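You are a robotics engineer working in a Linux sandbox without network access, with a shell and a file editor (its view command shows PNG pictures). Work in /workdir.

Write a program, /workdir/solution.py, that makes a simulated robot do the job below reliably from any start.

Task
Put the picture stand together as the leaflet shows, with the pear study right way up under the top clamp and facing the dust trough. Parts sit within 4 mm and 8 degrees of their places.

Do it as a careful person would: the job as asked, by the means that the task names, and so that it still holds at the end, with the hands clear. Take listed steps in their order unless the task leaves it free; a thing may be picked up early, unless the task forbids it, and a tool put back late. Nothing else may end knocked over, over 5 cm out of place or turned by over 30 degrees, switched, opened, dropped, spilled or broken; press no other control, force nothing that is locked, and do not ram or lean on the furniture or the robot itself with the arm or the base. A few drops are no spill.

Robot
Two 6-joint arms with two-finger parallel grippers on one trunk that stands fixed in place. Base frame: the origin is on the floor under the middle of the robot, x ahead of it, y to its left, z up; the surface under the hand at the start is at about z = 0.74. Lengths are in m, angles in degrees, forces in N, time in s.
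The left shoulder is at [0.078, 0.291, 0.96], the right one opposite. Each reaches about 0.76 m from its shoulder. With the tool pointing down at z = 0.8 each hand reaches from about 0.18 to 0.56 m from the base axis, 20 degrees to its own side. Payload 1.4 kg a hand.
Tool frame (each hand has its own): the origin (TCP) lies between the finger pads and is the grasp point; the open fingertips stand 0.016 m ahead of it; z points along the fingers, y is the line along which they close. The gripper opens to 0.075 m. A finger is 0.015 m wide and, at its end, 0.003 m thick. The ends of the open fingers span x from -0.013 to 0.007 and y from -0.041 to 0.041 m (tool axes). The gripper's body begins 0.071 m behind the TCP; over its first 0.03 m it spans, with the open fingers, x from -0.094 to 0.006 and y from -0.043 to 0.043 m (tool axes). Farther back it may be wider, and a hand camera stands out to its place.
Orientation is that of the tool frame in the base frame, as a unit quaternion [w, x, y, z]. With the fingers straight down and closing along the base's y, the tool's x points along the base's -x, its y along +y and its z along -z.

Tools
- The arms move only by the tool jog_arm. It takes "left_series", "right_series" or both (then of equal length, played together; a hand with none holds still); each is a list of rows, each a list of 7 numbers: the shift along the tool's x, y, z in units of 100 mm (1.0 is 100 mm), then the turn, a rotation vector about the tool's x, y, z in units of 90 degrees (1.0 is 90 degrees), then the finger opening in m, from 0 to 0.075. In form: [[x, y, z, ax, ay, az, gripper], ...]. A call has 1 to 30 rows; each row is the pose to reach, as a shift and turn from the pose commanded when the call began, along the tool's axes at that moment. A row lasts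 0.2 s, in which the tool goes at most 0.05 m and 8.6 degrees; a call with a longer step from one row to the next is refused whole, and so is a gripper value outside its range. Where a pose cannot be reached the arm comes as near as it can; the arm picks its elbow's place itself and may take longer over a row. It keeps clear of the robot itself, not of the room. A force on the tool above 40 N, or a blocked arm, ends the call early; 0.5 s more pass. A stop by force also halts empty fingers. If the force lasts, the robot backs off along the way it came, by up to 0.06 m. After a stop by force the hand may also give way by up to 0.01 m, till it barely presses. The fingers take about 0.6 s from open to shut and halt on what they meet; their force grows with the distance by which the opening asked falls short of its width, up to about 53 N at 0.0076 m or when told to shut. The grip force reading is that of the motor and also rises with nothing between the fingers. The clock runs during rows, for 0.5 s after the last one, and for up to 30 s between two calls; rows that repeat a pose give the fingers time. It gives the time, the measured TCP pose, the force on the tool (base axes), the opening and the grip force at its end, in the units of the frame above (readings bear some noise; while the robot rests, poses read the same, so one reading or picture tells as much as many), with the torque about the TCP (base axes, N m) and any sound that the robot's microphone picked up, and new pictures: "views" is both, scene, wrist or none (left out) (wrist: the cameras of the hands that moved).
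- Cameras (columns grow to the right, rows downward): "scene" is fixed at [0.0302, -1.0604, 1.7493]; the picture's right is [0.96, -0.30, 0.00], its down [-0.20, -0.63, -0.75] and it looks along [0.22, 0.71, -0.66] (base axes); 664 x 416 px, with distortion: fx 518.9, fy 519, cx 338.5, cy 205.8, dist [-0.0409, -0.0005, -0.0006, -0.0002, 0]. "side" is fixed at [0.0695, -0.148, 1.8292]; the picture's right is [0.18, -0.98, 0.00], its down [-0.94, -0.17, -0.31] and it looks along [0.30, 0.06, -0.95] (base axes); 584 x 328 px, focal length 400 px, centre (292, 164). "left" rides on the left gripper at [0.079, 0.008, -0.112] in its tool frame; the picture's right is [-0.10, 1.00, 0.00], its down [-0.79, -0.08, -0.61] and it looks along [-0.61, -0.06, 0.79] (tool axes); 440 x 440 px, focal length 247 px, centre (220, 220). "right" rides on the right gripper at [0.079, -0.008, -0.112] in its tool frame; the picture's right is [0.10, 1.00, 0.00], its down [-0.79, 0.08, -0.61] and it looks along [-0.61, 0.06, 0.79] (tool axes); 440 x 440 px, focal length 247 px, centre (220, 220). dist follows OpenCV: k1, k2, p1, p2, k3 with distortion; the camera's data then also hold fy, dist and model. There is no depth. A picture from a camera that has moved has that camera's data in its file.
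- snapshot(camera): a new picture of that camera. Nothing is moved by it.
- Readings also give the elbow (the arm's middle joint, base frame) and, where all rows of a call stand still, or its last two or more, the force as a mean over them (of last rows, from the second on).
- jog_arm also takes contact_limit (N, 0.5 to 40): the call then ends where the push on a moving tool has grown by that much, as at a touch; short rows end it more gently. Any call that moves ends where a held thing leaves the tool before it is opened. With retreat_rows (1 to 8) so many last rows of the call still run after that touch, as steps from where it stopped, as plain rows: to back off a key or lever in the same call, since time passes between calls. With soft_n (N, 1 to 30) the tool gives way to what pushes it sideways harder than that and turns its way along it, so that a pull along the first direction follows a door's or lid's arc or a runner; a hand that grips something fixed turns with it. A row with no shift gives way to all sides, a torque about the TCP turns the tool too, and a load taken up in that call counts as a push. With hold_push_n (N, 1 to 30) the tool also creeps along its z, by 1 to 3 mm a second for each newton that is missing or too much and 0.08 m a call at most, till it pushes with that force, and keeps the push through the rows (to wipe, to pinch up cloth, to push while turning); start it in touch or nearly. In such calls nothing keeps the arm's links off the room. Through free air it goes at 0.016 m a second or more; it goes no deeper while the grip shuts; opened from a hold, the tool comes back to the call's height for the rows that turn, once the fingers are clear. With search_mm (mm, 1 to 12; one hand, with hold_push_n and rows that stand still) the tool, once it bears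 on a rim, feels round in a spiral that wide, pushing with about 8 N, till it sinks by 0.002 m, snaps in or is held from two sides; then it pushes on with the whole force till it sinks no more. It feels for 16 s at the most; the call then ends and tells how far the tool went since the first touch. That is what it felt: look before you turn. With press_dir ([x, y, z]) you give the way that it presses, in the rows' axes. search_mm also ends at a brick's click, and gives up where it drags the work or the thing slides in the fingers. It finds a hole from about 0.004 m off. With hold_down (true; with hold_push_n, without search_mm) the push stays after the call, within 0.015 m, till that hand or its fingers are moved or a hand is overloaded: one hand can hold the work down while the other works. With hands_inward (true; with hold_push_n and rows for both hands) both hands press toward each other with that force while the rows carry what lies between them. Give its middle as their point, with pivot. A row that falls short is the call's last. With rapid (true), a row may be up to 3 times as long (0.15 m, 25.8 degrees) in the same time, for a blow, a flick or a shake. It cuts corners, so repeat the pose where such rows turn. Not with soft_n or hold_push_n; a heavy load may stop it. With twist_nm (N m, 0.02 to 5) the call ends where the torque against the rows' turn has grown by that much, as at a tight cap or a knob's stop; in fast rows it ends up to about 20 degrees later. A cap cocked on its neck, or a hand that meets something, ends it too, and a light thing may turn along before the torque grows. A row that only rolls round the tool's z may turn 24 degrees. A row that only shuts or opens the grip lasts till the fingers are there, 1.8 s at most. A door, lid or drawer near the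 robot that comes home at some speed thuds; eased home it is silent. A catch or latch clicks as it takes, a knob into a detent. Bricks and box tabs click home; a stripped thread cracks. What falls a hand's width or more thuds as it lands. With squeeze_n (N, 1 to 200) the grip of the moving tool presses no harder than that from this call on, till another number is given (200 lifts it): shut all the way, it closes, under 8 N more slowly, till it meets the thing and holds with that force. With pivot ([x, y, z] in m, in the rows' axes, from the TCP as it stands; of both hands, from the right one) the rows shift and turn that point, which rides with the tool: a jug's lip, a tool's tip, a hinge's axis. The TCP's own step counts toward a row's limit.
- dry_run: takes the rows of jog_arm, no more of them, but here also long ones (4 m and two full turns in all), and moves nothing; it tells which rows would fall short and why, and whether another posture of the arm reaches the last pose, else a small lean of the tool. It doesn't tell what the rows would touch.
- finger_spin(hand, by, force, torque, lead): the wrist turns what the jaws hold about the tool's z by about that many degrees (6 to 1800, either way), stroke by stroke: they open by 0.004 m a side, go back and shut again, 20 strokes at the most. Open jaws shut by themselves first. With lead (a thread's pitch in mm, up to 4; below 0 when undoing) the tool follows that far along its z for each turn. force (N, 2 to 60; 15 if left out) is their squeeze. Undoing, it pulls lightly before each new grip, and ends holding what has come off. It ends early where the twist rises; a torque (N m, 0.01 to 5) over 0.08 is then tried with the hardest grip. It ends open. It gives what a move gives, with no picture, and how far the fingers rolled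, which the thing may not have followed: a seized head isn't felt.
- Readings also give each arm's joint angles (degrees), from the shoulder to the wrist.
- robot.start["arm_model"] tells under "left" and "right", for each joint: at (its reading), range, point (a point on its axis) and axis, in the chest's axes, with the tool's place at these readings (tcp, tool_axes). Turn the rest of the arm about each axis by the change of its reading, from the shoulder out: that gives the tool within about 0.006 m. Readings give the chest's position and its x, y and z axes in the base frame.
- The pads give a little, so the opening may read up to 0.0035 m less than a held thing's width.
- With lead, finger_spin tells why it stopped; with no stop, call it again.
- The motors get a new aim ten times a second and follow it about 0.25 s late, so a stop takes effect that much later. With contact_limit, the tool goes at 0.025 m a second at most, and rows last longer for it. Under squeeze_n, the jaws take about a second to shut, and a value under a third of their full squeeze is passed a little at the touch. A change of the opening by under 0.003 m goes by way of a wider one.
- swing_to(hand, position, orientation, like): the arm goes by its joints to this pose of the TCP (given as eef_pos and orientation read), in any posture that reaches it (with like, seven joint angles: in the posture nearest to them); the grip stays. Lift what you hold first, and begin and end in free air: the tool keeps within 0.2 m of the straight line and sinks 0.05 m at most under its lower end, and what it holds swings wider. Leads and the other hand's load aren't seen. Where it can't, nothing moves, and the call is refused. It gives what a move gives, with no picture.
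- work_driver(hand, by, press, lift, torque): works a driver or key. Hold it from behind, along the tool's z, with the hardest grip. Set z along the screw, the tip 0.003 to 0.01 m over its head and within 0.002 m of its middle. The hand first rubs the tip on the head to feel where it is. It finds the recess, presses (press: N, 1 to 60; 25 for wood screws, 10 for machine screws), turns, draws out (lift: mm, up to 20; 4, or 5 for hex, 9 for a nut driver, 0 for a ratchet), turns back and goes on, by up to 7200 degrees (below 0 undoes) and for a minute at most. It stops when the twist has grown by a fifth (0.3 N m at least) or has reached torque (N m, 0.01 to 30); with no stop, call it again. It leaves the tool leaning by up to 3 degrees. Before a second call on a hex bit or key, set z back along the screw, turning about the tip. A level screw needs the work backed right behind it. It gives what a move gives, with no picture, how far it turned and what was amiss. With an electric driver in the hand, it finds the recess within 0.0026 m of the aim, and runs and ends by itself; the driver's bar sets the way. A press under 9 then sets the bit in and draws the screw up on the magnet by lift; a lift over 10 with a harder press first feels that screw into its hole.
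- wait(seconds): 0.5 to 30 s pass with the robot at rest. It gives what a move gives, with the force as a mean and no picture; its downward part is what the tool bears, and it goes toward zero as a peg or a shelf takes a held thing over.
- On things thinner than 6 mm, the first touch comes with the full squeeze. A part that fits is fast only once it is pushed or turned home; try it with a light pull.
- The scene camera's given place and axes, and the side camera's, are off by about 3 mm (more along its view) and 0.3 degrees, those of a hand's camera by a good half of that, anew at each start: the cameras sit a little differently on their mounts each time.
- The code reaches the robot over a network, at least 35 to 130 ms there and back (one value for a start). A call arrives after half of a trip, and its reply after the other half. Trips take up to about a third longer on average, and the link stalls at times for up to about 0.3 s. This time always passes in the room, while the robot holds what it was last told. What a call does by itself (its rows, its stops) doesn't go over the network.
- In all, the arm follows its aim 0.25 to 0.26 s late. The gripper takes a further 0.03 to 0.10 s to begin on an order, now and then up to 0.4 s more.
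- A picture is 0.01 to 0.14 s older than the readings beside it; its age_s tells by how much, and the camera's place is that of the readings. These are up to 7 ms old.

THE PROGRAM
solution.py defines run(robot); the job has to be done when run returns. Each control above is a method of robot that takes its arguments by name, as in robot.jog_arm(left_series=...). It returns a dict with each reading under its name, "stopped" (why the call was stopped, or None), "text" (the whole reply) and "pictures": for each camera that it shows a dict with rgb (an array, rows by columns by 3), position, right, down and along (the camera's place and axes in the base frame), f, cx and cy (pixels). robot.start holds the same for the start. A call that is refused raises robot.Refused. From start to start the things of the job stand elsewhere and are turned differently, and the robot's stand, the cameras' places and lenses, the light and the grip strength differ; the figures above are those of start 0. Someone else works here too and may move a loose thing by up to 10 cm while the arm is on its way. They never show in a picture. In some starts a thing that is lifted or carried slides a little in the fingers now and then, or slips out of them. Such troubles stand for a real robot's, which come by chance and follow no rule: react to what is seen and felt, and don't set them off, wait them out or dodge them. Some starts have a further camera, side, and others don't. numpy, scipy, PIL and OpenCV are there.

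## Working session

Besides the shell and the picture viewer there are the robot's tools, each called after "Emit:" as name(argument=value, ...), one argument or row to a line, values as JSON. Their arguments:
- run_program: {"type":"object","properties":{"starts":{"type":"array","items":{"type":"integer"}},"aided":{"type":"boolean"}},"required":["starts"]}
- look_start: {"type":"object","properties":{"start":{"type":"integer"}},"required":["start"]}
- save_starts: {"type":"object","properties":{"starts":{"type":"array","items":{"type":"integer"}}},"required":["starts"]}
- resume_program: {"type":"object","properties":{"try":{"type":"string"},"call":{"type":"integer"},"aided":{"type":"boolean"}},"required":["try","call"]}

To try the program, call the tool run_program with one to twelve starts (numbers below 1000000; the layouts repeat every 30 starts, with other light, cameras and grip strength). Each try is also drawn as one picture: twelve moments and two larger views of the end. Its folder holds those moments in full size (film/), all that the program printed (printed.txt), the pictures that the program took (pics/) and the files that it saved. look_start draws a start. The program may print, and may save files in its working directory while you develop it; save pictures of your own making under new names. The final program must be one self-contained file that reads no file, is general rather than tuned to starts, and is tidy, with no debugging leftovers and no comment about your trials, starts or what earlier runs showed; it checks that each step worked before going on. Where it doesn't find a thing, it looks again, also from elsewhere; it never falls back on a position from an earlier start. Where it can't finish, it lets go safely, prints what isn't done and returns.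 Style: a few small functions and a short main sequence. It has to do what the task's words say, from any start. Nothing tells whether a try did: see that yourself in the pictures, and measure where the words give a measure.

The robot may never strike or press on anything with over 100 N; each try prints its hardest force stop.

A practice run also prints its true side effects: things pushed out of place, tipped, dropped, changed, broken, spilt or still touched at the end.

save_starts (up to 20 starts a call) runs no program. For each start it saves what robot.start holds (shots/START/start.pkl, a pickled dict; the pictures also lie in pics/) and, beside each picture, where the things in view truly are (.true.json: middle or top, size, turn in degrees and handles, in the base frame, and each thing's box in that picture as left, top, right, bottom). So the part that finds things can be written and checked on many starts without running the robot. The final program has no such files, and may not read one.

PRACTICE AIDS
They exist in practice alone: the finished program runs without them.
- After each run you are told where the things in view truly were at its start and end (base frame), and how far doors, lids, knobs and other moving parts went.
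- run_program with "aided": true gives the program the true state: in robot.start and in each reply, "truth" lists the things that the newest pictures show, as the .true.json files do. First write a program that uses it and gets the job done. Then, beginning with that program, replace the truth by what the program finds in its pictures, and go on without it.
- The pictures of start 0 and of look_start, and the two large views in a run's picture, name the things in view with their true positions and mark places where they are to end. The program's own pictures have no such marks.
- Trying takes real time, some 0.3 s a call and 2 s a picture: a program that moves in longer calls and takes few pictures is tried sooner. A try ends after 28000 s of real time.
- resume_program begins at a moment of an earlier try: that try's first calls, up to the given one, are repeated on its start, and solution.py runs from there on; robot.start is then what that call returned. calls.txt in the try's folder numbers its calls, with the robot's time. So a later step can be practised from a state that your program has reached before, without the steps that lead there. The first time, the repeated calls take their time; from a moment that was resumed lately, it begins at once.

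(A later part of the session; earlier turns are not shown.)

```bash
cd /workdir; cat src/p5_plan.py
```

```text
# ---------------------------------------------------------------- the parts and how to hold them

PAD, FINGER_ROOM, HOVER, LIFT = 0.007, 0.018, 0.01, 0.05
STAND_OFF, CLEAR = slide(Z, [-0.04, -0.025])
PARKED, AHEAD = np.array([-60.0, 0, 95, 80, 90, 0]), np.array([0.0, -10, 95, 80, 90, 0])
HANDOVER_COST = 4


class Part(Thing):
    """A loose thing, with its seat on the foot and the ways in which a hand can hold it.

    tips: the points that meet the stand first; depth: how far it goes down from there;
    slant: its turn about x and y as it does so (degrees); slides: how far it may slide down alone;
    holds: a closing axis, the values of x, y and z at which the pads may lie, and a penalty;
    rack: what it stands in at first, and where. Lengths in mm.
    """

    def __init__(self, name, shape, weight, seat, depth, tips, slant, holds, symmetry=1, slides=0, rack=()):
        super().__init__(name, shape, *rack)
        self.seats = shift(np.array(seat) * MM) @ turn(Z, np.arange(symmetry) * 360 / symmetry)
        self.depth, self.tips, self.slides = depth * MM, np.array(tips) * MM, slides * MM
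        self.weight, self.slant, self.grasp, self.source = weight, np.r_[0 * Z, slant, 0] * DEG, None, None
        squares = {"x": turn(Z, -90), "y": np.eye(4), "z": turn(X, 90)}
        tilts = (turn(Y, np.arange(0, 360, 15))[:, None] @ turn(Z, [0, 180]) @ slide(Z, -PAD)).reshape(-1, 4, 4)
        pads, penalties = zip(*((shift(np.array(spot) * MM) @ squares[axis], penalty)
                                for axis, *values, penalty in holds for spot in product(*values)))
        grasps = np.vstack([pad @ tilts for pad in pads])
        clear = self.clears(grasps, self.width(grasps) + FINGER_ROOM) & self.clears(grasps @ STAND_OFF, 0)
        self.grasps, self.penalties = grasps[clear], np.repeat(penalties, len(tilts))[clear]

    @property
    def racked(self):
        return self.shape in (UPRIGHT, STUDY) and self.source is None

    def clears(self, tools, opening, gap=4 * MM):
        balls = hand_balls(opening)
        return (box_distance(self.shape.boxes, apply(tools, balls[..., :3])) - balls[..., 3]).min(-1) > gap

    def aslant(self, shares=1):
        tip = shift(self.tips.mean(0))
        return tip @ twist(np.multiply.outer(shares, self.slant)) @ inv(tip)

    def lifted(self, lean):
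        return slide(Z, LIFT * (1 + abs(lean) / 20)) @ self.pose @ self.aslant()

    def choose(self, grasp):
        """Notes that a grasp is being tried, so that later plans prefer other ones."""
        distance, angle = apart(grasp, self.grasps)
        self.penalties = self.penalties + 2 * np.exp(-(distance / 0.05) ** 2 - (angle / 40) ** 2)
        return grasp

    def width(self, grasps):
        """How much of the part lies between the pads."""
        steps = np.arange(-0.026, 0.026, 0.5 * MM)
        inside = box_distance(self.shape.boxes, apply(grasps, np.outer(steps, Y) + PAD * Z)) < 0.1 * MM
        return 2 * np.abs(steps * inside).max(-1)

    def gripped(self, arm, grasp, lean=0):
        return -2 * MM < arm.opening - self.width(grasp) < (3 + abs(lean) / 6) * MM

    def square(self, lean=0):
        """Takes the held part to lie flat between the pads, if it is still there."""
        if not self.gripped(self.parent, self.grasp, lean):
            raise Trouble(f"the {self.name} has left the fingers")
        self.local = twist(untwist(self.local @ self.grasp) * [1, 0, 1, 0, 1, 0]) @ inv(self.grasp)

    def slid(self):
        """The poses to which the held part may have slid down between the pads."""
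        across = self.parent.pose[:3, 1]
        poses = slide(np.cross(across, np.cross(across, Z)), np.arange(0, 0.2, 0.012)) @ self.pose
        return poses[box_distance(self.shape.boxes, (inv(poses) @ self.parent.pose)[:, :3, 3]) < 0.012]

    def holding_costs(self):
        return self.penalties + 10 * norm((self.grasps @ slide(Z, PAD))[:, :3, 3] - self.shape.bounds.mean(0))


def stand_parts(board):
    """The parts in the leaflet's order."""
    along, heights, rarely = (-95, -65, -35, 0, 35, 65, 95), (-10, 25, 55, 85, 115, 145, 178), 15
    uprights = [Part(f"{side} upright", UPRIGHT, 0.45, (30, y, 52), 36, [(0, 0, -30)], (-4, 4),
                     [("x", [0], [0], heights, 0), ("x", [0], (-5, 5), heights, rarely),
                      ("y", [0], [0], heights, 0), ("y", (-5, 5), [0], heights, rarely)],
                     symmetry=4, rack=(board, (105, rack, 34)))
                for side, y, rack in (("right", -85, 220), ("left", 85, 310))]
    return uprights + [
        Part("ledge", LEDGE, 1.5, (21, 0, 68), 184, [(9, -85, -10), (9, 85, -10)], (0, -6),
             [("x", [0], along, (-7, 2, 7), 0), ("z", (-20, 20), along, [0], 0)], slides=77),
        Part("dust trough", TROUGH, 1.1, (-38, 0, 27), 6, [(0, -90, -11), (0, 90, -11)], (0, 2),
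             [("x", (-18.5, 0, 18.5), (-75, -35, 0, 35, 75), [8], 0), ("y", [0], (-88.5, 88.5), [8], 0),
              ("x", [0], (-75, 0, 75), [-8], 0), ("z", (-18.5, 18.5), (-75, 0, 75), [0], 0)], symmetry=2),
        Part("pear study", STUDY, 1.2, (8, 0, 135), 8, [(0, -90, -65), (0, 90, -65)], (0, -4),
             [("x", [0], (-75, -45, -20, 0, 20, 45, 75), (-50, -25, 0, 25, 43, 51), 0),
              ("x", [0], (-88, 88), range(-50, 51, 25), rarely), ("x", [0], range(-75, 76, 25), (-63, 63), rarely)],
             rack=(board, (80, -265, 69))),
        Part("top clamp", CLAMP, 1.3, (21, 0, 200), 42, [(9, -85, 0), (9, 85, 0)], (0, -6),
             [("x", [0], along, (2, 7, 12), 0), ("z", (-20, 20), (-100, -70, 70, 100), [7], 0)])]


def leaning(degrees):
    """A hand's turn about its fingertips that raises one finger and lowers the other."""
    return slide(Z, 0.022) @ turn(X, degrees) @ slide(Z, -0.022)


# ---------------------------------------------------------------- planning

def strain(margin, gap):
    """The cost of coming near the arm's limits or near an obstacle."""
    return np.where((margin > 2) & (gap > MM), 6 / np.abs(margin) + 5 * MM / (np.abs(gap) + 1e-9), np.inf)


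class Planner:
    """Knows where the arms and things are, and works out grasps, routes and vantage points."""

    def __init__(self, robot):
        self.arms = []
        self.arms += [Arm(robot, name, self.arms) for name in ("left", "right")]
        self.board = Thing("work board", BOARD)
        self.foot = Thing("foot", FOOT, self.board, (20, 0, 0))
        self.parts = stand_parts(self.board)
        self.scenery = [Thing("leaflet", LEAFLET, self.board, (160, 0, -10)), Thing("table", TABLE, at=0 * Z), Thing("trunk", TRUNK, at=0 * Z)]
        self.scenery[0].local = self.scenery[0].local @ turn(Y, 30)
        self.meetings = random_poses([0.28, -0.1, 0.9], [0.42, 0.1, 1.08], 500)

    @property
    def things(self):
        return [self.board, self.foot] + [part for part in self.parts if part.local is not None]

    @property
    def stand(self):
        return [thing for thing in self.things if self.foot in thing.chain()]

    def other(self, arm):
        return self.arms[arm is self.arms[0]]

    def seat(self, part, pose):
        return min(self.foot.pose @ part.seats, key=lambda seat: apart(seat, pose)[1])

    def misfit(self, part):
        """Where the part's tips are, as seen from where they first meet the stand."""
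        return apply(part.pose, part.tips) - apply(slide(Z, part.depth) @ self.seat(part, part.pose), part.tips)

    def seated(self, part):
        return (part.parent is self.foot and norm(self.misfit(part).mean(0) + part.depth * Z) < 4 * MM
                and apart(self.seat(part, part.pose), part.pose)[1] < 7.5)

    def balls(self, arm, q, opening=None, without=()):
        """Balls that fill an arm and what it holds."""
        centres, radii = arm_balls(arm.true_links(q), arm.opening if opening is None else opening)
        for part in self.parts:
            if part.parent is arm and part not in without:
                grid = np.array(list(product(*(np.linspace(a, b, int((b - a) / 0.026) + 2) for a, b in part.shape.bounds.T))))
                centres = np.concatenate([centres, apply(arm.true_links(q)[3] @ part.local, grid)], -2)
                radii = np.r_[radii, np.zeros(len(grid))]
        return centres, radii

    def clearance(self, arm, q, opening=None, without=(), beside=None, snug=1):
        """The least gap between an arm and all else; gaps at the fingertips count `snug` times."""
        (centres, radii), other = self.balls(arm, q, opening, without), self.other(arm)
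        opening, beside = arm.opening if opening is None else opening, other.q if beside is None else beside
        distances = [thing.distance(centres) for thing in self.scenery + self.things if thing not in without and not thing.held]
        return np.min([((np.min(distances, 0) - radii) * np.where(radii < 4 * MM, snug, 1)).min(-1),
                       ball_gap(centres, radii, *self.balls(other, beside, None, without)),
                       2 * leeway(arm.links(q), opening, other.links(beside))], 0)

    def rate(self, arm, part, poses, grasps, rest, beside=PARKED):
        """The cost, for each grasp, of taking or leaving a part at rest and of holding it in other poses."""
        q, margin = arm.reach(np.array([rest @ grasps @ away for away in (STAND_OFF, np.eye(4))] + [pose @ grasps for pose in poses]))
        margin, gap = np.minimum(margin[0] + 2, margin[1:].min(0)), np.zeros(len(grasps))
        if (fit := margin > 2).any():
            openings = part.width(grasps[fit]) + FINGER_ROOM * (np.arange(len(q)) < 2)[:, None]
            gap[fit] = self.clearance(arm, q[:, fit], openings, [part], beside, snug=3).min(0)
        return strain(margin, gap)

    def placing_costs(self, arm, part, grasps):
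        """Costs by release pose and grasp, and those poses; some parts may slide the last bit."""
        costs, releases = [], []
        for seat, short in product(self.foot.pose @ part.seats, np.arange(0, part.slides + MM, 7 * MM)):
            heights = np.linspace(short, part.depth + 3 * HOVER, 5)
            poses = slide(Z, heights) @ seat @ part.aslant(heights > part.depth)
            costs.append(self.rate(arm, part, poses, grasps, poses[0]) + 50 * short)
            releases.append(poses[0])
        awkward = 15 * norm(grasps[:, None, :3, 3] - part.tips).max(1) + 20 * np.abs(grasps[:, 2, 1])
        return np.array(costs) + awkward, releases

    def meeting_margins(self, arm, grasps):
        return arm.reach(self.meetings[:, None] @ grasps)[1]

    @staticmethod
    def hand_gaps(part, grasps, grasp):
        """The gaps between hands at each of the grasps and a hand at the one grasp."""
        ones, other = (hand_balls(part.width(g) + FINGER_ROOM) for g in (grasps, grasp))
        return ball_gap(apply(grasps, ones[..., :3]), other[:, 3], apply(grasp, other[:, :3]), other[:, 3])

    def onward_costs(self, arm, part, grasps):
        """What it takes to seat a part from each grasp, by way of the other hand if need be."""
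        costs = np.minimum(self.placing_costs(arm, part, grasps)[0].min(0), 4 * HANDOVER_COST)
        theirs = self.placing_costs(self.other(arm), part, part.grasps)[0].min(0) + part.penalties + HANDOVER_COST
        useful = [k for k in np.argsort(theirs)[:25] if theirs[k] < costs.min() + 3]
        mine = self.meeting_margins(arm, grasps) > 8 if useful else None
        for k in useful:
            meet = (mine & (self.meeting_margins(self.other(arm), part.grasps[k]) > 8)).sum(0) > 2
            apart_enough = self.hand_gaps(part, grasps, part.grasps[k]) > 0.016
            costs = np.where(meet & apart_enough, np.minimum(costs, theirs[k]), costs)
        return costs

    def plan_pick(self, part):
        """The best arm, grasp and lean with which to take a part up, if there are any."""
        options = [(np.inf,)]
        leans = [0] if part.racked else (0, -10, 10, -20, 20, -28, 28, -36, 36) if part.shape is STUDY else (0, -6, 6, -12, 12)
        for lean, arm in product(leans, self.arms):
            costs = self.rate(arm, part, [part.pose, part.lifted(lean)], part.grasps @ leaning(lean), part.pose)
            costs += part.holding_costs() + abs(lean)
            hopeful = costs < min(options, key=first)[0]
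            if lean and hopeful.any():
                hopeful[hopeful] = part.clears(part.grasps[hopeful] @ leaning(lean), part.width(part.grasps[hopeful]) + FINGER_ROOM, 0)
            if hopeful.any():
                costs = costs[hopeful] + self.onward_costs(arm, part, part.grasps[hopeful])
                options.append((costs.min(), arm, part.grasps[hopeful][costs.argmin()], lean))
        if len(options) > 1: log("approach", *(lambda c, a, g, l: (round(float(c), 1), a.name, describe(g), "lean", l))(*min(options, key=first)))  # DEV
        return min(options, key=first)[1:]

    def plan_drag(self, part):
        """For a part that no hand can take: an arm to press on it, and that tool's first and last pose."""
        start, others = part.pose, [thing for thing in self.things if thing is not part]
        spots = shift(part.shape.body())
        presses = spots @ random_poses(0, 0, len(spots)) @ slide(Z, -0.022)
        presses = presses[((start @ presses)[:, 2, 2] < -0.6) & part.clears(presses, 0, 2 * MM)]
        awkward = 50 * norm((presses @ slide(Z, 0.022))[:, :3, 3] - part.shape.bounds.mean(0))
        for length, heading in product((0.03, 0.06, 0.1), turn(Z, np.arange(0, 360, 45))):
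            moved = shift(length * heading[:3, 0]) @ start
            part.put(dropped(part.shape, moved, others), self.board)
            helps = part.pose[2, 3] < start[2, 3] + 3 * MM and moved[0, 3] > 0.26 and self.plan_pick(part)
            part.put(start, self.board)
            for arm in self.arms if helps else ():
                costs = self.rate(arm, part, [moved], presses, start) + awkward
                if costs.min() < np.inf:
                    return arm, start @ presses[costs.argmin()], moved @ presses[costs.argmin()]
        raise Trouble(f"no hand can take the {part.name}")

    def plan_handover(self, part):
        """Where a held part is to meet the other hand, and that hand's grasp."""
        giver, taker, held = part.parent, self.other(part.parent), inv(part.local)
        gaps = self.hand_gaps(part, part.grasps, held)
        grasps, gaps, holding = (values[gaps > 0.01] for values in (part.grasps, gaps, part.holding_costs()))
        q, margin = giver.reach(self.meetings @ held)
        giving = strain(margin, self.clearance(giver, q, beside=PARKED) - 0.02)
        costs = giving[:, None] + self.onward_costs(taker, part, grasps) + holding
        rough = costs + strain(self.meeting_margins(taker, grasps), gaps)
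        options = []
        for k in np.argsort(rough.min(1))[:40]:
            some = np.argsort(rough[k])[:20]
            rated = costs[k, some] + self.rate(taker, part, [], grasps[some], self.meetings[k], q[k])
            options.append((rated.min(), self.meetings[k], grasps[some[rated.argmin()]]))
        cost, meeting, grasp = min(options, key=first)
        if cost == np.inf:
            raise Trouble(f"the hands cannot pass the {part.name}")
        log("plan_handover", part.name, round(cost, 1), describe(grasp))  # DEV
        return meeting, part.choose(grasp)

    def route(self, arm, goal):
        """Joint angles along a clear way to the goal, by two waypoints that are bred from random ones."""
        def curves(vias, count):
            t = (1 - np.cos(np.linspace(0, np.pi, count)))[:, None] / 2
            return (1 - t) ** 3 * arm.q + 3 * t * (1 - t) * ((1 - t) * vias[:, :1] + t * vias[:, 1:]) + t ** 3 * goal

        ends = np.minimum(self.clearance(arm, np.array([arm.q, goal])), 0.03) - 2 * MM
        kept = np.array([np.linspace(arm.q, goal, 4)[1:3], [arm.q, goal]])
        for generation, width in enumerate((1, 30, 20, 10) + (50, 35, 25, 15, 5) * 3):
            vias, sizes = kept[RANDOM.integers(len(kept), size=40 if generation else 1)], width * RANDOM.random((1, 2, 1))
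            turned = vias + sizes * RANDOM.normal(size=vias.shape)
            shifted = shift(5 * MM * width * RANDOM.normal(size=(len(vias), 2, 3))) @ arm.links(vias if width < 30 else np.array([arm.q, goal]))[3]
            vias = np.vstack([kept, turned, arm.solve(shifted)[0]])
            vias = np.clip(vias, arm.limits[0] + [0, 0, 24, 2, 14, 2], arm.limits[1] - [0, 0, 10, 2, 14, 2])
            paths = curves(vias, 36)
            steps = norm(np.diff(apply(arm.links(paths)[3], HAND_BALLS[[6, -1], :3]), axis=1)).max(-1)
            gone, gaps = np.c_[np.zeros(len(vias)), steps.cumsum(1)], self.clearance(arm, paths)
            wanted = np.minimum(np.minimum(ends[0] + 0.12 * gone, ends[1] + 0.12 * (gone[:, -1:] - gone)), 0.028)
            lack = (np.maximum(wanted - gaps, 0) / (np.maximum(wanted, 0) + 4 * MM)).max(1)
            order = np.argsort(5 * lack + gone[:, -1] + 10 * np.maximum(wanted - gaps, 0).mean(1))
            kept, lack = vias[order[:5]], lack[order[0]]
            if lack <= 0.02 * generation:
                break
        if lack > 0.2: log("route", arm.name, lack, generation, ends / MM)  # DEV
        if lack > 0.5:
            raise Trouble(f"the {arm.name} arm finds no clear way")
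        span = np.abs(np.diff(curves(kept, 36)[0], axis=0)).max(1).sum()
        return curves(kept, int(span / 5) + 3)[0, 1:]

    def sharpness(self, arm, q, points, steepness=-1):
        """How well the hand's camera would place a group of points, as an information matrix."""
        cameras = arm.true_links(q)[3] @ arm.mount
        eyes = cameras[:, None, :3, 3]
        rays, ranges = unit(points - eyes), norm(points - eyes)
        seen = lookup(open_field(arm, []), arm.pixels(apply(inv(cameras), points))) & (rays[..., 2] < -steepness)
        for thing in self.things:
            seen &= ~thing.hides(eyes, points)
        centres, radii = self.other(arm).bulk()
        depths = rays @ np.swapaxes(centres - eyes, 1, 2)
        crossed = norm(centres - eyes)[:, None] ** 2 - depths ** 2 < (radii + 4 * MM) ** 2
        seen &= ~(crossed & (depths > 0) & (depths < ranges[..., None] + 0.05)).any(-1)
        weights = seen * seen.mean(1, keepdims=True) ** 2 / np.maximum(ranges, 0.2) ** 2 / len(points)
        return weights.sum(1)[:, None, None] * np.eye(3) - np.einsum("np,npi,npj->nij", weights, rays, rays)

    def vantage(self, arm, groups, sweep=(), steepness=0.25):
        """Joint angles from which a hand sees groups of points best, clear of the other arm's sweep."""
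        count, other = int(5000 / (1 - steepness)), self.other(arm)
        aims = shift(np.vstack(groups).mean(0)) @ random_poses(-0.05, 0.05, count)
        aims = aims[aims[:, 2, 2] < -steepness]
        cameras = aims @ slide(Z, -RANDOM.uniform(0.18, 0.5, len(aims))) @ turn(X, -24)
        q, margin = arm.reach(cameras @ inv(arm.mount))
        q = np.vstack([arm.q, q[margin > 5][:700]])
        gaps = [self.clearance(arm, q)] + [ball_gap(*self.balls(arm, q), *self.balls(other, step)) for step in sweep]
        q = q[np.min(gaps, 0) > 0.04][:300]
        if not len(q):
            raise Trouble(f"the {arm.name} hand finds no place to look from")
        merit = -0.006 * np.abs(q - arm.q).max(1)
        for points, weight in [(points, 1 / len(groups)) for points in groups] + [(edge_points([self.foot]), 0.3)]:
            known = 0.2 * np.eye(3) + 0.3 * bool(len(sweep)) * self.sharpness(other, other.q[None], points)
            merit += weight * np.linalg.slogdet(known + self.sharpness(arm, q, points, steepness))[1]
        return q[merit.argmax()]


def edge_points(things, near=None):
    """Some points just outside the things' edges: from all over, or those next to a place."""
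    points = np.vstack([apply(thing.pose, thing.shape.points + MM * thing.shape.outward) for thing in things])
    if near is not None:
        points = points[np.argsort(norm(points - near))[:60]]
    return RANDOM.permutation(points)[:30]
```

```bash
cd /workdir; cat src/p6_watch.py src/p7_task.py
```

```text
# ---------------------------------------------------------------- finding things

FAINT, SEEN, SURE = 0.35, 0.43, 0.5  # shares of a thing's edges that the pictures bear out
AT_REST = spread(0.3, 0.5)
NEAR = [spread(1, 1), spread(2.5, 1.5)]
IN_HAND = [spread((slip, 1, slip), (0.3, slip, 0.3)) for slip in (1.5, 3, 3, 7, 7)] + [spread((5, 1, 3), (4, 3, 0.3))]


class Watcher(Planner):
    """Keeps the poses of hands and things up to date with the cameras."""

    def __init__(self, robot):
        super().__init__(robot)
        self.robot, self.scene = robot, Eye("scene", robot.start["pictures"]["scene"])

    def travel(self, arm, q):
        if np.abs(q - arm.q).max() > 1.5:
            arm.follow(self.route(arm, q))

    def park(self):
        """Takes the empty hands out of the way; one may have to wait for the other."""
        empty = [arm for arm in self.arms if arm.grip]
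        with suppress(Trouble):
            self.travel(empty[0], PARKED)
        for arm in empty[::-1]:
            self.travel(arm, PARKED)

    def photograph(self, eyes):
        reply = self.robot.wait(seconds=0.5)
        for arm in self.arms:
            arm.read(reply)
        return [View(eye, self.arms, self.robot.snapshot(camera=eye.name)["pictures"][eye.name]) for eye in eyes]

    def orient(self, view, unsure=None):
        """Finds a camera's pose from the things at rest; ignores them if they do not show clearly."""
        eye, things, start = view.eye, self.things, view.eye.pose
        landmarks, results = [thing for thing in things if not thing.held and unsure not in thing.chain()], []
        while len(results) < 4 and not any(share > 0.68 for share, _ in results):
            align_eye(view, things, landmarks)
            refine([view], things, {eye: (start, eye.pose_doubt())}, landmarks)
            results.append((support([view], things, landmarks), eye.pose))
            eye.pose = start
        share, eye.pose = max(results, key=first)
        log("orient", eye.name, np.round([r[0] for r in results], 2), untwist(inv(start) @ eye.pose) / spread(1, 1))  # DEV
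        if share < SURE:
            eye.pose, view.ignored = start, landmarks

    def look(self, eyes, subject=None, slacks=NEAR, guesses=()):
        """Takes pictures and fits the hands' poses to them, and a subject's within one of its slacks."""
        views, things = self.photograph(eyes), self.things
        priors = {eye: (eye.pose, eye.pose_doubt()) for eye in eyes}
        for view in views:
            self.orient(view, subject)
        for thing in things[1:]:
            priors[thing] = self.seat(thing, thing.pose) if self.seated(thing) else thing.pose, np.diag(AT_REST ** 2)
        if subject:
            starts = [(subject.pose, slack) for slack in slacks] + [(guess, IN_HAND[3]) for guess in guesses]
            fits = [(*match(views, things, subject, guess, slack), slack, guess) for guess, slack in starts]
            *_, pose, slack, guess = max(fits, key=lambda fit: fit[0] - 2 * fit[3][0] / MM)
            log("match", [(int(f[0]), round(float(f[1]), 2)) for f in fits])  # DEV
            subject.put(pose, subject.parent)
            priors[subject] = guess, np.diag(slack ** 2)
        places = {part: part.local for part in self.parts if part is not subject and not self.seated(part)}
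        for node, doubt in refine(views, things, priors).items():
            if node in self.arms:
                node.learn(node.q, node.pose, doubt)
            elif node in places:
                node.local = places[node]
        for view in views:
            view.eye = copy(view.eye)
        keep(self, views, subject)  # DEV
        return views

    def spot_board(self):
        """Tries to find the board, and all that has its place on it, in the scene camera."""
        self.board.put(np.eye(4))
        tops = [(apply(thing.pose, thing.shape.points[top]), thing.shape.along[top])
                for thing in (self.board, self.foot) for top in [thing.shape.outward[:, 2] > 0]]
        poses = twist(RANDOM.uniform([0.3, -0.45, BOARD_TOP, 0, 0, -0.4], [0.6, 0.3, BOARD_TOP, 0, 0, 0.4], (60000, 6)))
        views, slack, results = self.photograph([self.scene]), spread((10, 10, 0.01), (0.001, 0.001, 2)), []
        guesses = distinct(likeliest(views[0], poses, *map(np.vstack, zip(*tops))), 5)
        for _ in range(12):
            self.board.put(guesses.pop() if guesses else max(results, key=first)[1] @ twist(RANDOM.normal(0, slack)))
            for _ in range(3):
                refine(views, self.things, {self.board: (self.board.pose, np.diag(slack ** 2))})
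            results.append((support(views, self.things, self.things), self.board.pose))
        share, self.board.local = max(results, key=first)
        log("board", np.round([r[0] for r in results], 2), untwist(self.board.pose) / spread(1, 1))  # DEV
        return share > 0.6

    def survey(self):
        for posture in (PARKED, AHEAD) * 2:
            if self.spot_board():
                return self.find()
            for arm in self.arms:
                arm.follow(np.linspace(arm.q, posture, 20))
        raise Trouble("the work board is not to be seen")

    def overview(self):
        """Pictures of the whole work place: two from each free hand and one from the scene camera."""
        patch, views = np.array(list(product(np.linspace(-0.2, 0.1, 6), np.linspace(-0.18, 0.18, 7), [0.03]))), []
        for arm, y in product([arm for arm in self.arms if arm.grip], (0.15, 0.3)):
            with suppress(Trouble):
                if not views or views[-1].eye.name != arm.name:
                    self.park()
                    arm.set_grip(WIDE_OPEN)
                self.travel(arm, self.vantage(arm, [apply(self.board.pose, patch - arm.sign * y * Y)], steepness=0.7))
                views += self.look([arm])
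        return views + self.look([self.scene])

    def identify(self, views, doubted, any_way_up):
        """Places the one of the doubted things that fits the pictures best, if any does, and gives it."""
        known = [thing for thing in self.things if set(doubted).isdisjoint(thing.chain())]
        options = [(thing, rest @ shift(-thing.shape.bounds.mean(0)))
                   for thing in doubted for rest in thing.shape.rests[:None if any_way_up else 1]]
        if not options:
            return None
        edges = stray_edges(views, known + self.scenery)
        fits = [match_lying(views, known, thing, rest, spot)
                for thing, rest in options for spot in sightings(edges, rotate(rest, thing.shape.corners))]
        for option in options * 3:
            fits.append(match_lying(views, known, *option, max(fits, key=first)[-1]))
        for roll in (0, -25, 25, 0):
            fits.append(match_lying(views, known, *max(fits, key=first)[2:], roll))
        score, share, thing, rest, spot = max(fits, key=first)
        log("identify", thing.name, [(f[2].name[-5:], int(f[0]), round(float(f[1]), 2)) for f in [max(fits, key=first)] + [f for f in sorted(fits, key=first)[::-1] if f[2] is not thing or apart(f[4], spot)[0] > .01 or 10 < apart(f[4] @ f[3], spot @ rest)[1] < 190 - 20 * (thing.shape is TROUGH)][:1]], untwist(spot @ rest) / spread(1, 1))  # DEV
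        if score < 50 or share < 0.58 or spot[0, 3] < SPOTS[0, 0, 0]:
            return None
        thing.put(spot @ rest, self.board)
        return thing

    def find(self, any_way_up=False):
        """Looks the work place over until the places of the foot and of all parts are known."""
        loose = [self.foot] + [part for part in self.parts if part.parent in (None, self.board) and not part.racked]
        for attempt in range(3):
            views = self.overview()
            shares = {thing: 0 if thing.local is None else presence(views, self.things, [thing]) for thing in loose}
            log("presence", [(t.name[-6:], round(float(s), 2)) for t, s in shares.items() if s])  # DEV
            doubted = [thing for thing in shares if shares[thing] < SURE]
            while found := self.identify(views, doubted, any_way_up or attempt):
                doubted.remove(found)
            keep(self, views)  # DEV
            missing = [thing for thing in doubted if shares[thing] < FAINT]
            if not missing:
                return
        raise Trouble(f"the {missing[0].name} is not to be seen")
# ---------------------------------------------------------------- putting together

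class Fitter(Watcher):
    """Takes the parts up and seats them."""

    def move(self, arm, pose):
        self.travel(arm, arm.reach(pose)[0])

    def watch(self, arm, groups, *poses):
        """Brings the other hand to where it sees groups of points while this one goes through poses."""
        sweep = np.vstack([np.linspace(arm.q, arm.reach(pose)[0], 3) for pose in poses])
        self.travel(self.other(arm), self.vantage(self.other(arm), groups, sweep))

    def confirm(self, views, subjects, least=FAINT):
        log("presence", subjects[0].name, round(presence(views, self.things, subjects), 2))  # DEV
        if presence(views, self.things, subjects) < least:
            raise Trouble(f"the {subjects[0].name} is not where it should be")

    @staticmethod
    def grasp(arm, part, grasp, lean=0):
        """Closes a hand that stands before a part on it."""
        before, tool = part.pose @ grasp @ np.array([CLEAR, np.eye(4)]) @ leaning(lean)
        arm.settle(before, 3 * MM)
        arm.settle(tool, 2 * MM)
        log("grasp error", untwist(inv(tool) @ arm.pose) / spread(1, 1))  # DEV
        if apart(arm.pose, tool)[0] > 8 * MM:
            raise Trouble(f"something keeps the fingers off the {part.name}")
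        arm.set_grip(0)
        log("closed", arm.opening, untwist(inv(tool) @ arm.pose) / spread(1, 1))  # DEV
        if not part.gripped(arm, grasp, lean):
            raise Trouble(f"the fingers missed the {part.name}")
        part.put(part.pose, arm)
        part.grasp = grasp
        part.square(lean)
        arm.load = part.weight * Z, apply(part.local, part.shape.bounds).mean(0)
        arm.relax()

    def check_hold(self, part, and_stand=False):
        """Looks how a part sits in the fingers."""
        part.square()
        arm, expected, slid = part.parent, part.pose, part.slid()
        views = self.look(self.arms, part, IN_HAND)
        if presence(views, self.things, [part]) < SURE:
            views = self.look(self.arms, part, IN_HAND, slid)
        log("in hand", untwist(part.local @ part.grasp) / spread(1, 1), part.parent.opening)  # DEV
        if (sunk := (expected - part.pose)[2, 3]) > 0.02:
            arm.glide(slide(Z, sunk) @ arm.pose)
            raise Trouble(f"the {part.name} has slid far in the fingers")
        if (about := self.wrong_way(views, part)) is not None:
            part.local, part.grasp = part.local @ about, about @ part.grasp
            raise Trouble(f"the {part.name} is the other way round")
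        self.confirm(views, [part])
        if and_stand:
            self.confirm(views, self.stand)

    def wrong_way(self, views, part):
        """The half turn, if any, by which a held part differs from what it was taken for when it lay."""
        if part.shape is STUDY:
            return picture_turn(*np.vstack([view.face_colours(part) for view in views]).T)
        if part.shape not in (LEDGE, CLAMP):
            return None
        pose = part.pose
        kept, turned = (match(views, self.things, part, guess, IN_HAND[1])[0] for guess in pose @ turn(Z, [0, 180]))
        log("facing", int(kept - turned))  # DEV
        part.put(pose, part.parent)
        return turn(Z, 180) if turned > kept + 15 else None

    def let_go(self, arm):
        arm.relax()
        arm.grip, arm.load = min(arm.opening + FINGER_ROOM, WIDE_OPEN), NO_LOAD
        arm.relax()
        retreats = arm.pose @ slide(Z, [-0.04, -0.055, -0.07])
        q, margin = arm.reach(retreats)
        arm.glide(retreats[strain(margin, self.clearance(arm, q)).argmin()])

    def drag(self, part):
        """Presses the shut fingers on a part and draws it to where a hand can take it."""
        arm, start, end = self.plan_drag(part)
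        self.park()
        arm.set_grip(MM)
        self.move(arm, start @ STAND_OFF)
        self.confirm(self.look([arm], part), [part], SEEN)
        arm.settle(start, 3 * MM)
        for goal, along in ((start, 0), (end, 2)):
            arm.glide(slide(Z, -5 * MM) @ goal, 4 * MM, push=along * unit((end - start)[:3, 3]) - 4 * Z)
        log("dragged", (end - start)[:3, 3] / MM, (arm.pose - end)[:3, 3] / MM)  # DEV
        self.let_go(arm)
        self.find(any_way_up=True)

    def pick(self, part):
        if not (plan := self.plan_pick(part)):
            return self.drag(part)
        arm, grasp, lean = plan
        tool = part.choose(grasp) @ leaning(lean)
        self.park()
        arm.set_grip(part.width(grasp) + FINGER_ROOM)
        self.move(arm, part.pose @ tool @ STAND_OFF)
        self.watch(arm, [edge_points([part])], part.pose @ tool, part.lifted(lean) @ tool)
        self.confirm(self.look(self.arms, part), [part], SEEN)
        part.source = part.pose
        self.grasp(arm, part, grasp, lean)
        if not self.entered(part):
            arm.glide(part.lifted(lean) @ inv(part.local), 0.008)
            self.check_hold(part)

    def hand_over(self, part):
        giver, taker = part.parent, self.other(part.parent)
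        meeting, grasp = self.plan_handover(part)
        self.move(giver, meeting @ inv(part.local))
        taker.set_grip(part.width(grasp) + FINGER_ROOM)
        self.watch(giver, [edge_points([part])], giver.pose)
        self.check_hold(part)
        self.move(taker, part.pose @ grasp @ STAND_OFF)
        self.look([taker])
        self.grasp(taker, part, grasp)
        self.let_go(giver)

    def over_seat(self, part):
        return norm(self.misfit(part)[:, :2]).max() < 0.02

    def entered(self, part):
        aside, sunk = norm(self.misfit(part)[:, :2]), -self.misfit(part)[:, 2]
        return aside.max() < 0.01 and sunk.mean() > min(0.45 * part.depth, 5 * MM) and sunk.min() > 0.4 * sunk.mean()

    def lean(self, part):
        """How far the tops of the uprights are off their places, if the part goes over them."""
        tops = [(upright.pose - self.seat(upright, upright.pose)) @ np.r_[UPRIGHT.bounds[1] * Z, 1] for upright in self.parts[:2]]
        return np.mean(tops, 0)[:3] * (X + Y) * (part.shape in (LEDGE, CLAMP))

    def tools(self, part, offsets, slants=0):
        """Tool poses that hold a part's tips at offsets from where they meet the stand, more or less aslant."""
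        return self.seat(part, part.pose) @ shift(part.depth * Z + offsets) @ part.aslant(slants) @ inv(part.local)

    def line_up(self, part, release):
        """Brings a part over its seat, and the other hand to where it can watch."""
        self.move(part.parent, slide(Z, part.depth + 3 * HOVER) @ self.seat(part, release) @ part.aslant() @ inv(part.local))
        openings = np.vstack([edge_points(self.stand, tip) for tip in apply(part.pose, part.tips)])
        self.watch(part.parent, [edge_points([part]), openings], release @ inv(part.local))
        self.check_hold(part, and_stand=True)

    def feel_in(self, part):
        """Sets a part down aslant beside its place, wags it across till it drops in, and rights it."""
        arm, aside = part.parent, -3 * MM * np.array([1, bool(part.slant[0]), 0])
        arm.settle(self.tools(part, aside + HOVER * Z, 1), points=apply(part.local, part.tips))
        log("before look", self.misfit(part).ravel() / MM)  # DEV
        self.check_hold(part, and_stand=True)
        middle = self.lean(part)
        log("after look", self.misfit(part).ravel() / MM, "lean", middle / MM)  # DEV
        arm.settle(self.tools(part, middle + aside + 5 * MM * Z, 1), points=apply(part.local, part.tips))
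        arm.glide(self.tools(part, middle + aside - MM * Z, 1), 2 * MM)
        log("touch", self.misfit(part).ravel() / MM)  # DEV
        t = np.linspace(0, 1, 25)[:, None]
        self.rub(part, middle + aside * (1 - 2 * t) + 3 * MM * Y * np.sin(6 * np.pi * t) - MM * Z, 1)
        log("swept", self.misfit(part).ravel() / MM)  # DEV
        t, sunk = t[::2], max(-self.misfit(part)[:, 2].mean(), MM)
        depths = np.minimum(sunk + t * min(2 * sunk, 0.01), part.depth)
        self.rub(part, middle - aside * (1 - t) + MM * Y * np.sin(4 * np.pi * t) - depths * Z, 1 - t[:, 0])
        log("righted", self.misfit(part).ravel() / MM)  # DEV

    def rub(self, part, offsets, slants=0, press=2):
        """Moves a part's tips through offsets, pressing them down (N) and pushing them along."""
        push = press * (rotate(part.pose, 0.5 * unit(np.gradient(offsets, axis=0) * (X + Y))) - Z)
        path = part.parent.reach(self.tools(part, offsets, slants))[0]
        part.parent.follow(path, push, apply(part.local, part.tips).mean(0))

    def enter(self, part):
        for _ in range(4):
            self.feel_in(part)
            self.check_hold(part)
            log("seen", self.misfit(part).ravel() / MM, untwist(inv(self.seat(part, part.pose)) @ part.pose)[3:] / DEG)  # DEV
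            if self.entered(part):
                return
            part.parent.glide(slide(Z, 0.015) @ part.parent.pose, 5 * MM)
        raise Trouble(f"the {part.name} does not go in")

    def lower(self, part, short):
        """Lowers a part that has entered, in stages, easing off where it binds."""
        arm, bottom = part.parent, short - part.depth
        for _ in range(3 + int(-bottom / 0.025)):
            height = max(self.misfit(part)[:, 2].mean() - 0.025, bottom)
            arm.glide(self.tools(part, height * Z), 4 * MM, push=-Z * (height == -part.depth), at=apply(part.local, part.tips).mean(0))
            log("down", self.misfit(part).ravel() / MM, "wanted", round(height / MM))  # DEV
            if self.misfit(part)[:, 2].max() > height + 7 * MM:
                arm.relax()
                part.square()
                self.look(self.arms, part, IN_HAND)
                if part.shape is CLAMP:
                    self.gather(part)
            elif height == bottom:
                return

    def gather(self, clamp):
        """Sways the clamp to and fro in the uprights' play, so that its lips catch a leaning picture."""
        sway = np.outer(np.sin(np.linspace(0, 2 * np.pi, 25)), -5 * MM * X)
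        self.rub(clamp, sway + (self.misfit(clamp)[:, 2].mean() - 3 * MM) * Z)
        log("gathered", self.misfit(clamp).ravel() / MM)  # DEV

    def place(self, part, release):
        arm, short = part.parent, round((release - self.seat(part, release))[2, 3], 3)
        if not self.entered(part):
            self.line_up(part, release)
            self.enter(part)
        self.lower(part, short)
        part.put(self.seat(part, release), self.foot)
        self.let_go(arm)
        self.check_seat(arm, part)

    def check_seat(self, arm, part):
        """Looks whether a part that has left a hand is in its seat, is stuck above it or has gone."""
        self.watch(arm, [edge_points([part])], arm.pose)
        views = self.look(self.arms, part, [AT_REST])
        seat, fits = self.seat(part, part.pose), []
        for guess in slide(Z, np.r_[0, 0:part.depth + 4 * MM:4 * MM]) @ seat:
            _, share, pose = match(views, self.things, part, guess, NEAR[1])
            fits.append((share + 0.06 * self.seated(part), pose))
        share, pose = max(fits, key=first)
        part.put(pose, self.foot)
        log("seated", self.seated(part) * 1, round(share, 2), untwist(inv(seat) @ pose) / spread(1, 1), "foot", untwist(self.foot.local) / spread(1, 1))  # DEV
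        if share < SURE:
            part.put(part.source, self.board)
            self.find(any_way_up=True)

    def step(self, part):
        """Does what comes next for a part."""
        if not part.held:
            return self.pick(part)
        costs, releases = self.placing_costs(part.parent, part, inv(part.local)[None])
        log("placing cost", costs.min())  # DEV
        if not self.entered(part):
            self.travel(self.other(part.parent), PARKED)
            if costs.min() > 3 * HANDOVER_COST:
                return self.hand_over(part)
        self.place(part, releases[costs.argmin()])

    def recover(self, part):
        """Gets the hands clear after a trouble and looks for everything anew; a held part stays held."""
        holder = part.parent if part.held else None
        fallen = part.held and not part.gripped(holder, part.grasp)
        for arm in self.arms:
            with suppress(Trouble):
                if fallen or arm is not holder:
                    self.let_go(arm)
                elif self.over_seat(part):
                    arm.glide(slide(Z, 2 * HOVER) @ arm.pose, 4 * MM)
        if fallen and self.over_seat(part):
            part.put(self.seat(part, part.pose), self.foot)
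            self.check_seat(holder, part)
        elif fallen:
            part.put(part.source, self.board)
        elif holder:
            self.watch(holder, [edge_points([part])], holder.pose)
            self.check_hold(part)
        self.find(any_way_up=fallen)

    def fit(self, part):
        for _ in range(16):
            if self.seated(part):
                return
            try:
                self.step(part)
            except Trouble as trouble:
                print(f"Looking again: {trouble}.")
                log("TROUBLE", trouble)  # DEV
                with suppress(Trouble):
                    self.recover(part)
        raise Trouble(f"the {part.name} could not be seated")

    def inspect(self):
        """Looks whether all parts are still in the finished stand."""
        arm = self.arms[0]
        self.park()
        self.travel(arm, self.vantage(arm, [edge_points([part]) for part in self.parts]))
        views = self.look([arm, self.scene])
        for part in self.parts:
            self.confirm(views, [part])

    def set_down(self, part):
        """Lays a held part down, where there is room, as flat as the hand can."""
        arm = part.parent
        poses = random_poses([0.3, -0.6, 0], [0.5, 0.6, 0], 20000)
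        heights = rotate(poses, part.shape.corners)[..., 2]
        poses = (slide(Z, BOARD_TOP + 3 * MM - heights.min(1)) @ poses)[np.argsort(np.ptp(heights, axis=1))]
        q, margin = arm.reach(poses @ inv(part.local))
        for tool in poses[margin > 15][self.clearance(arm, q[margin > 15], WIDE_OPEN) > 2 * MM][:1] @ inv(part.local):
            self.move(arm, slide(Z, LIFT) @ tool)
            arm.glide(tool, 5 * MM)
            part.put(part.pose, self.board)
            self.let_go(arm)

    def finish(self):
        """Frees the hands, takes them away and tells what is not done."""
        for part in self.parts:
            if not self.seated(part):
                print(f"Not done: the {part.name} is not in its place.")
            if part.held:
                with suppress(Trouble):
                    self.set_down(part)
        with suppress(Trouble):
            self.park()


def run(robot):
    fitter = Fitter(robot)
    try:
        fitter.survey()
        for part in fitter.parts:
            fitter.fit(part)
        fitter.inspect()
    except (Trouble, robot.Refused) as trouble:
        print(f"Giving up: {trouble}.")
    fitter.finish()
```

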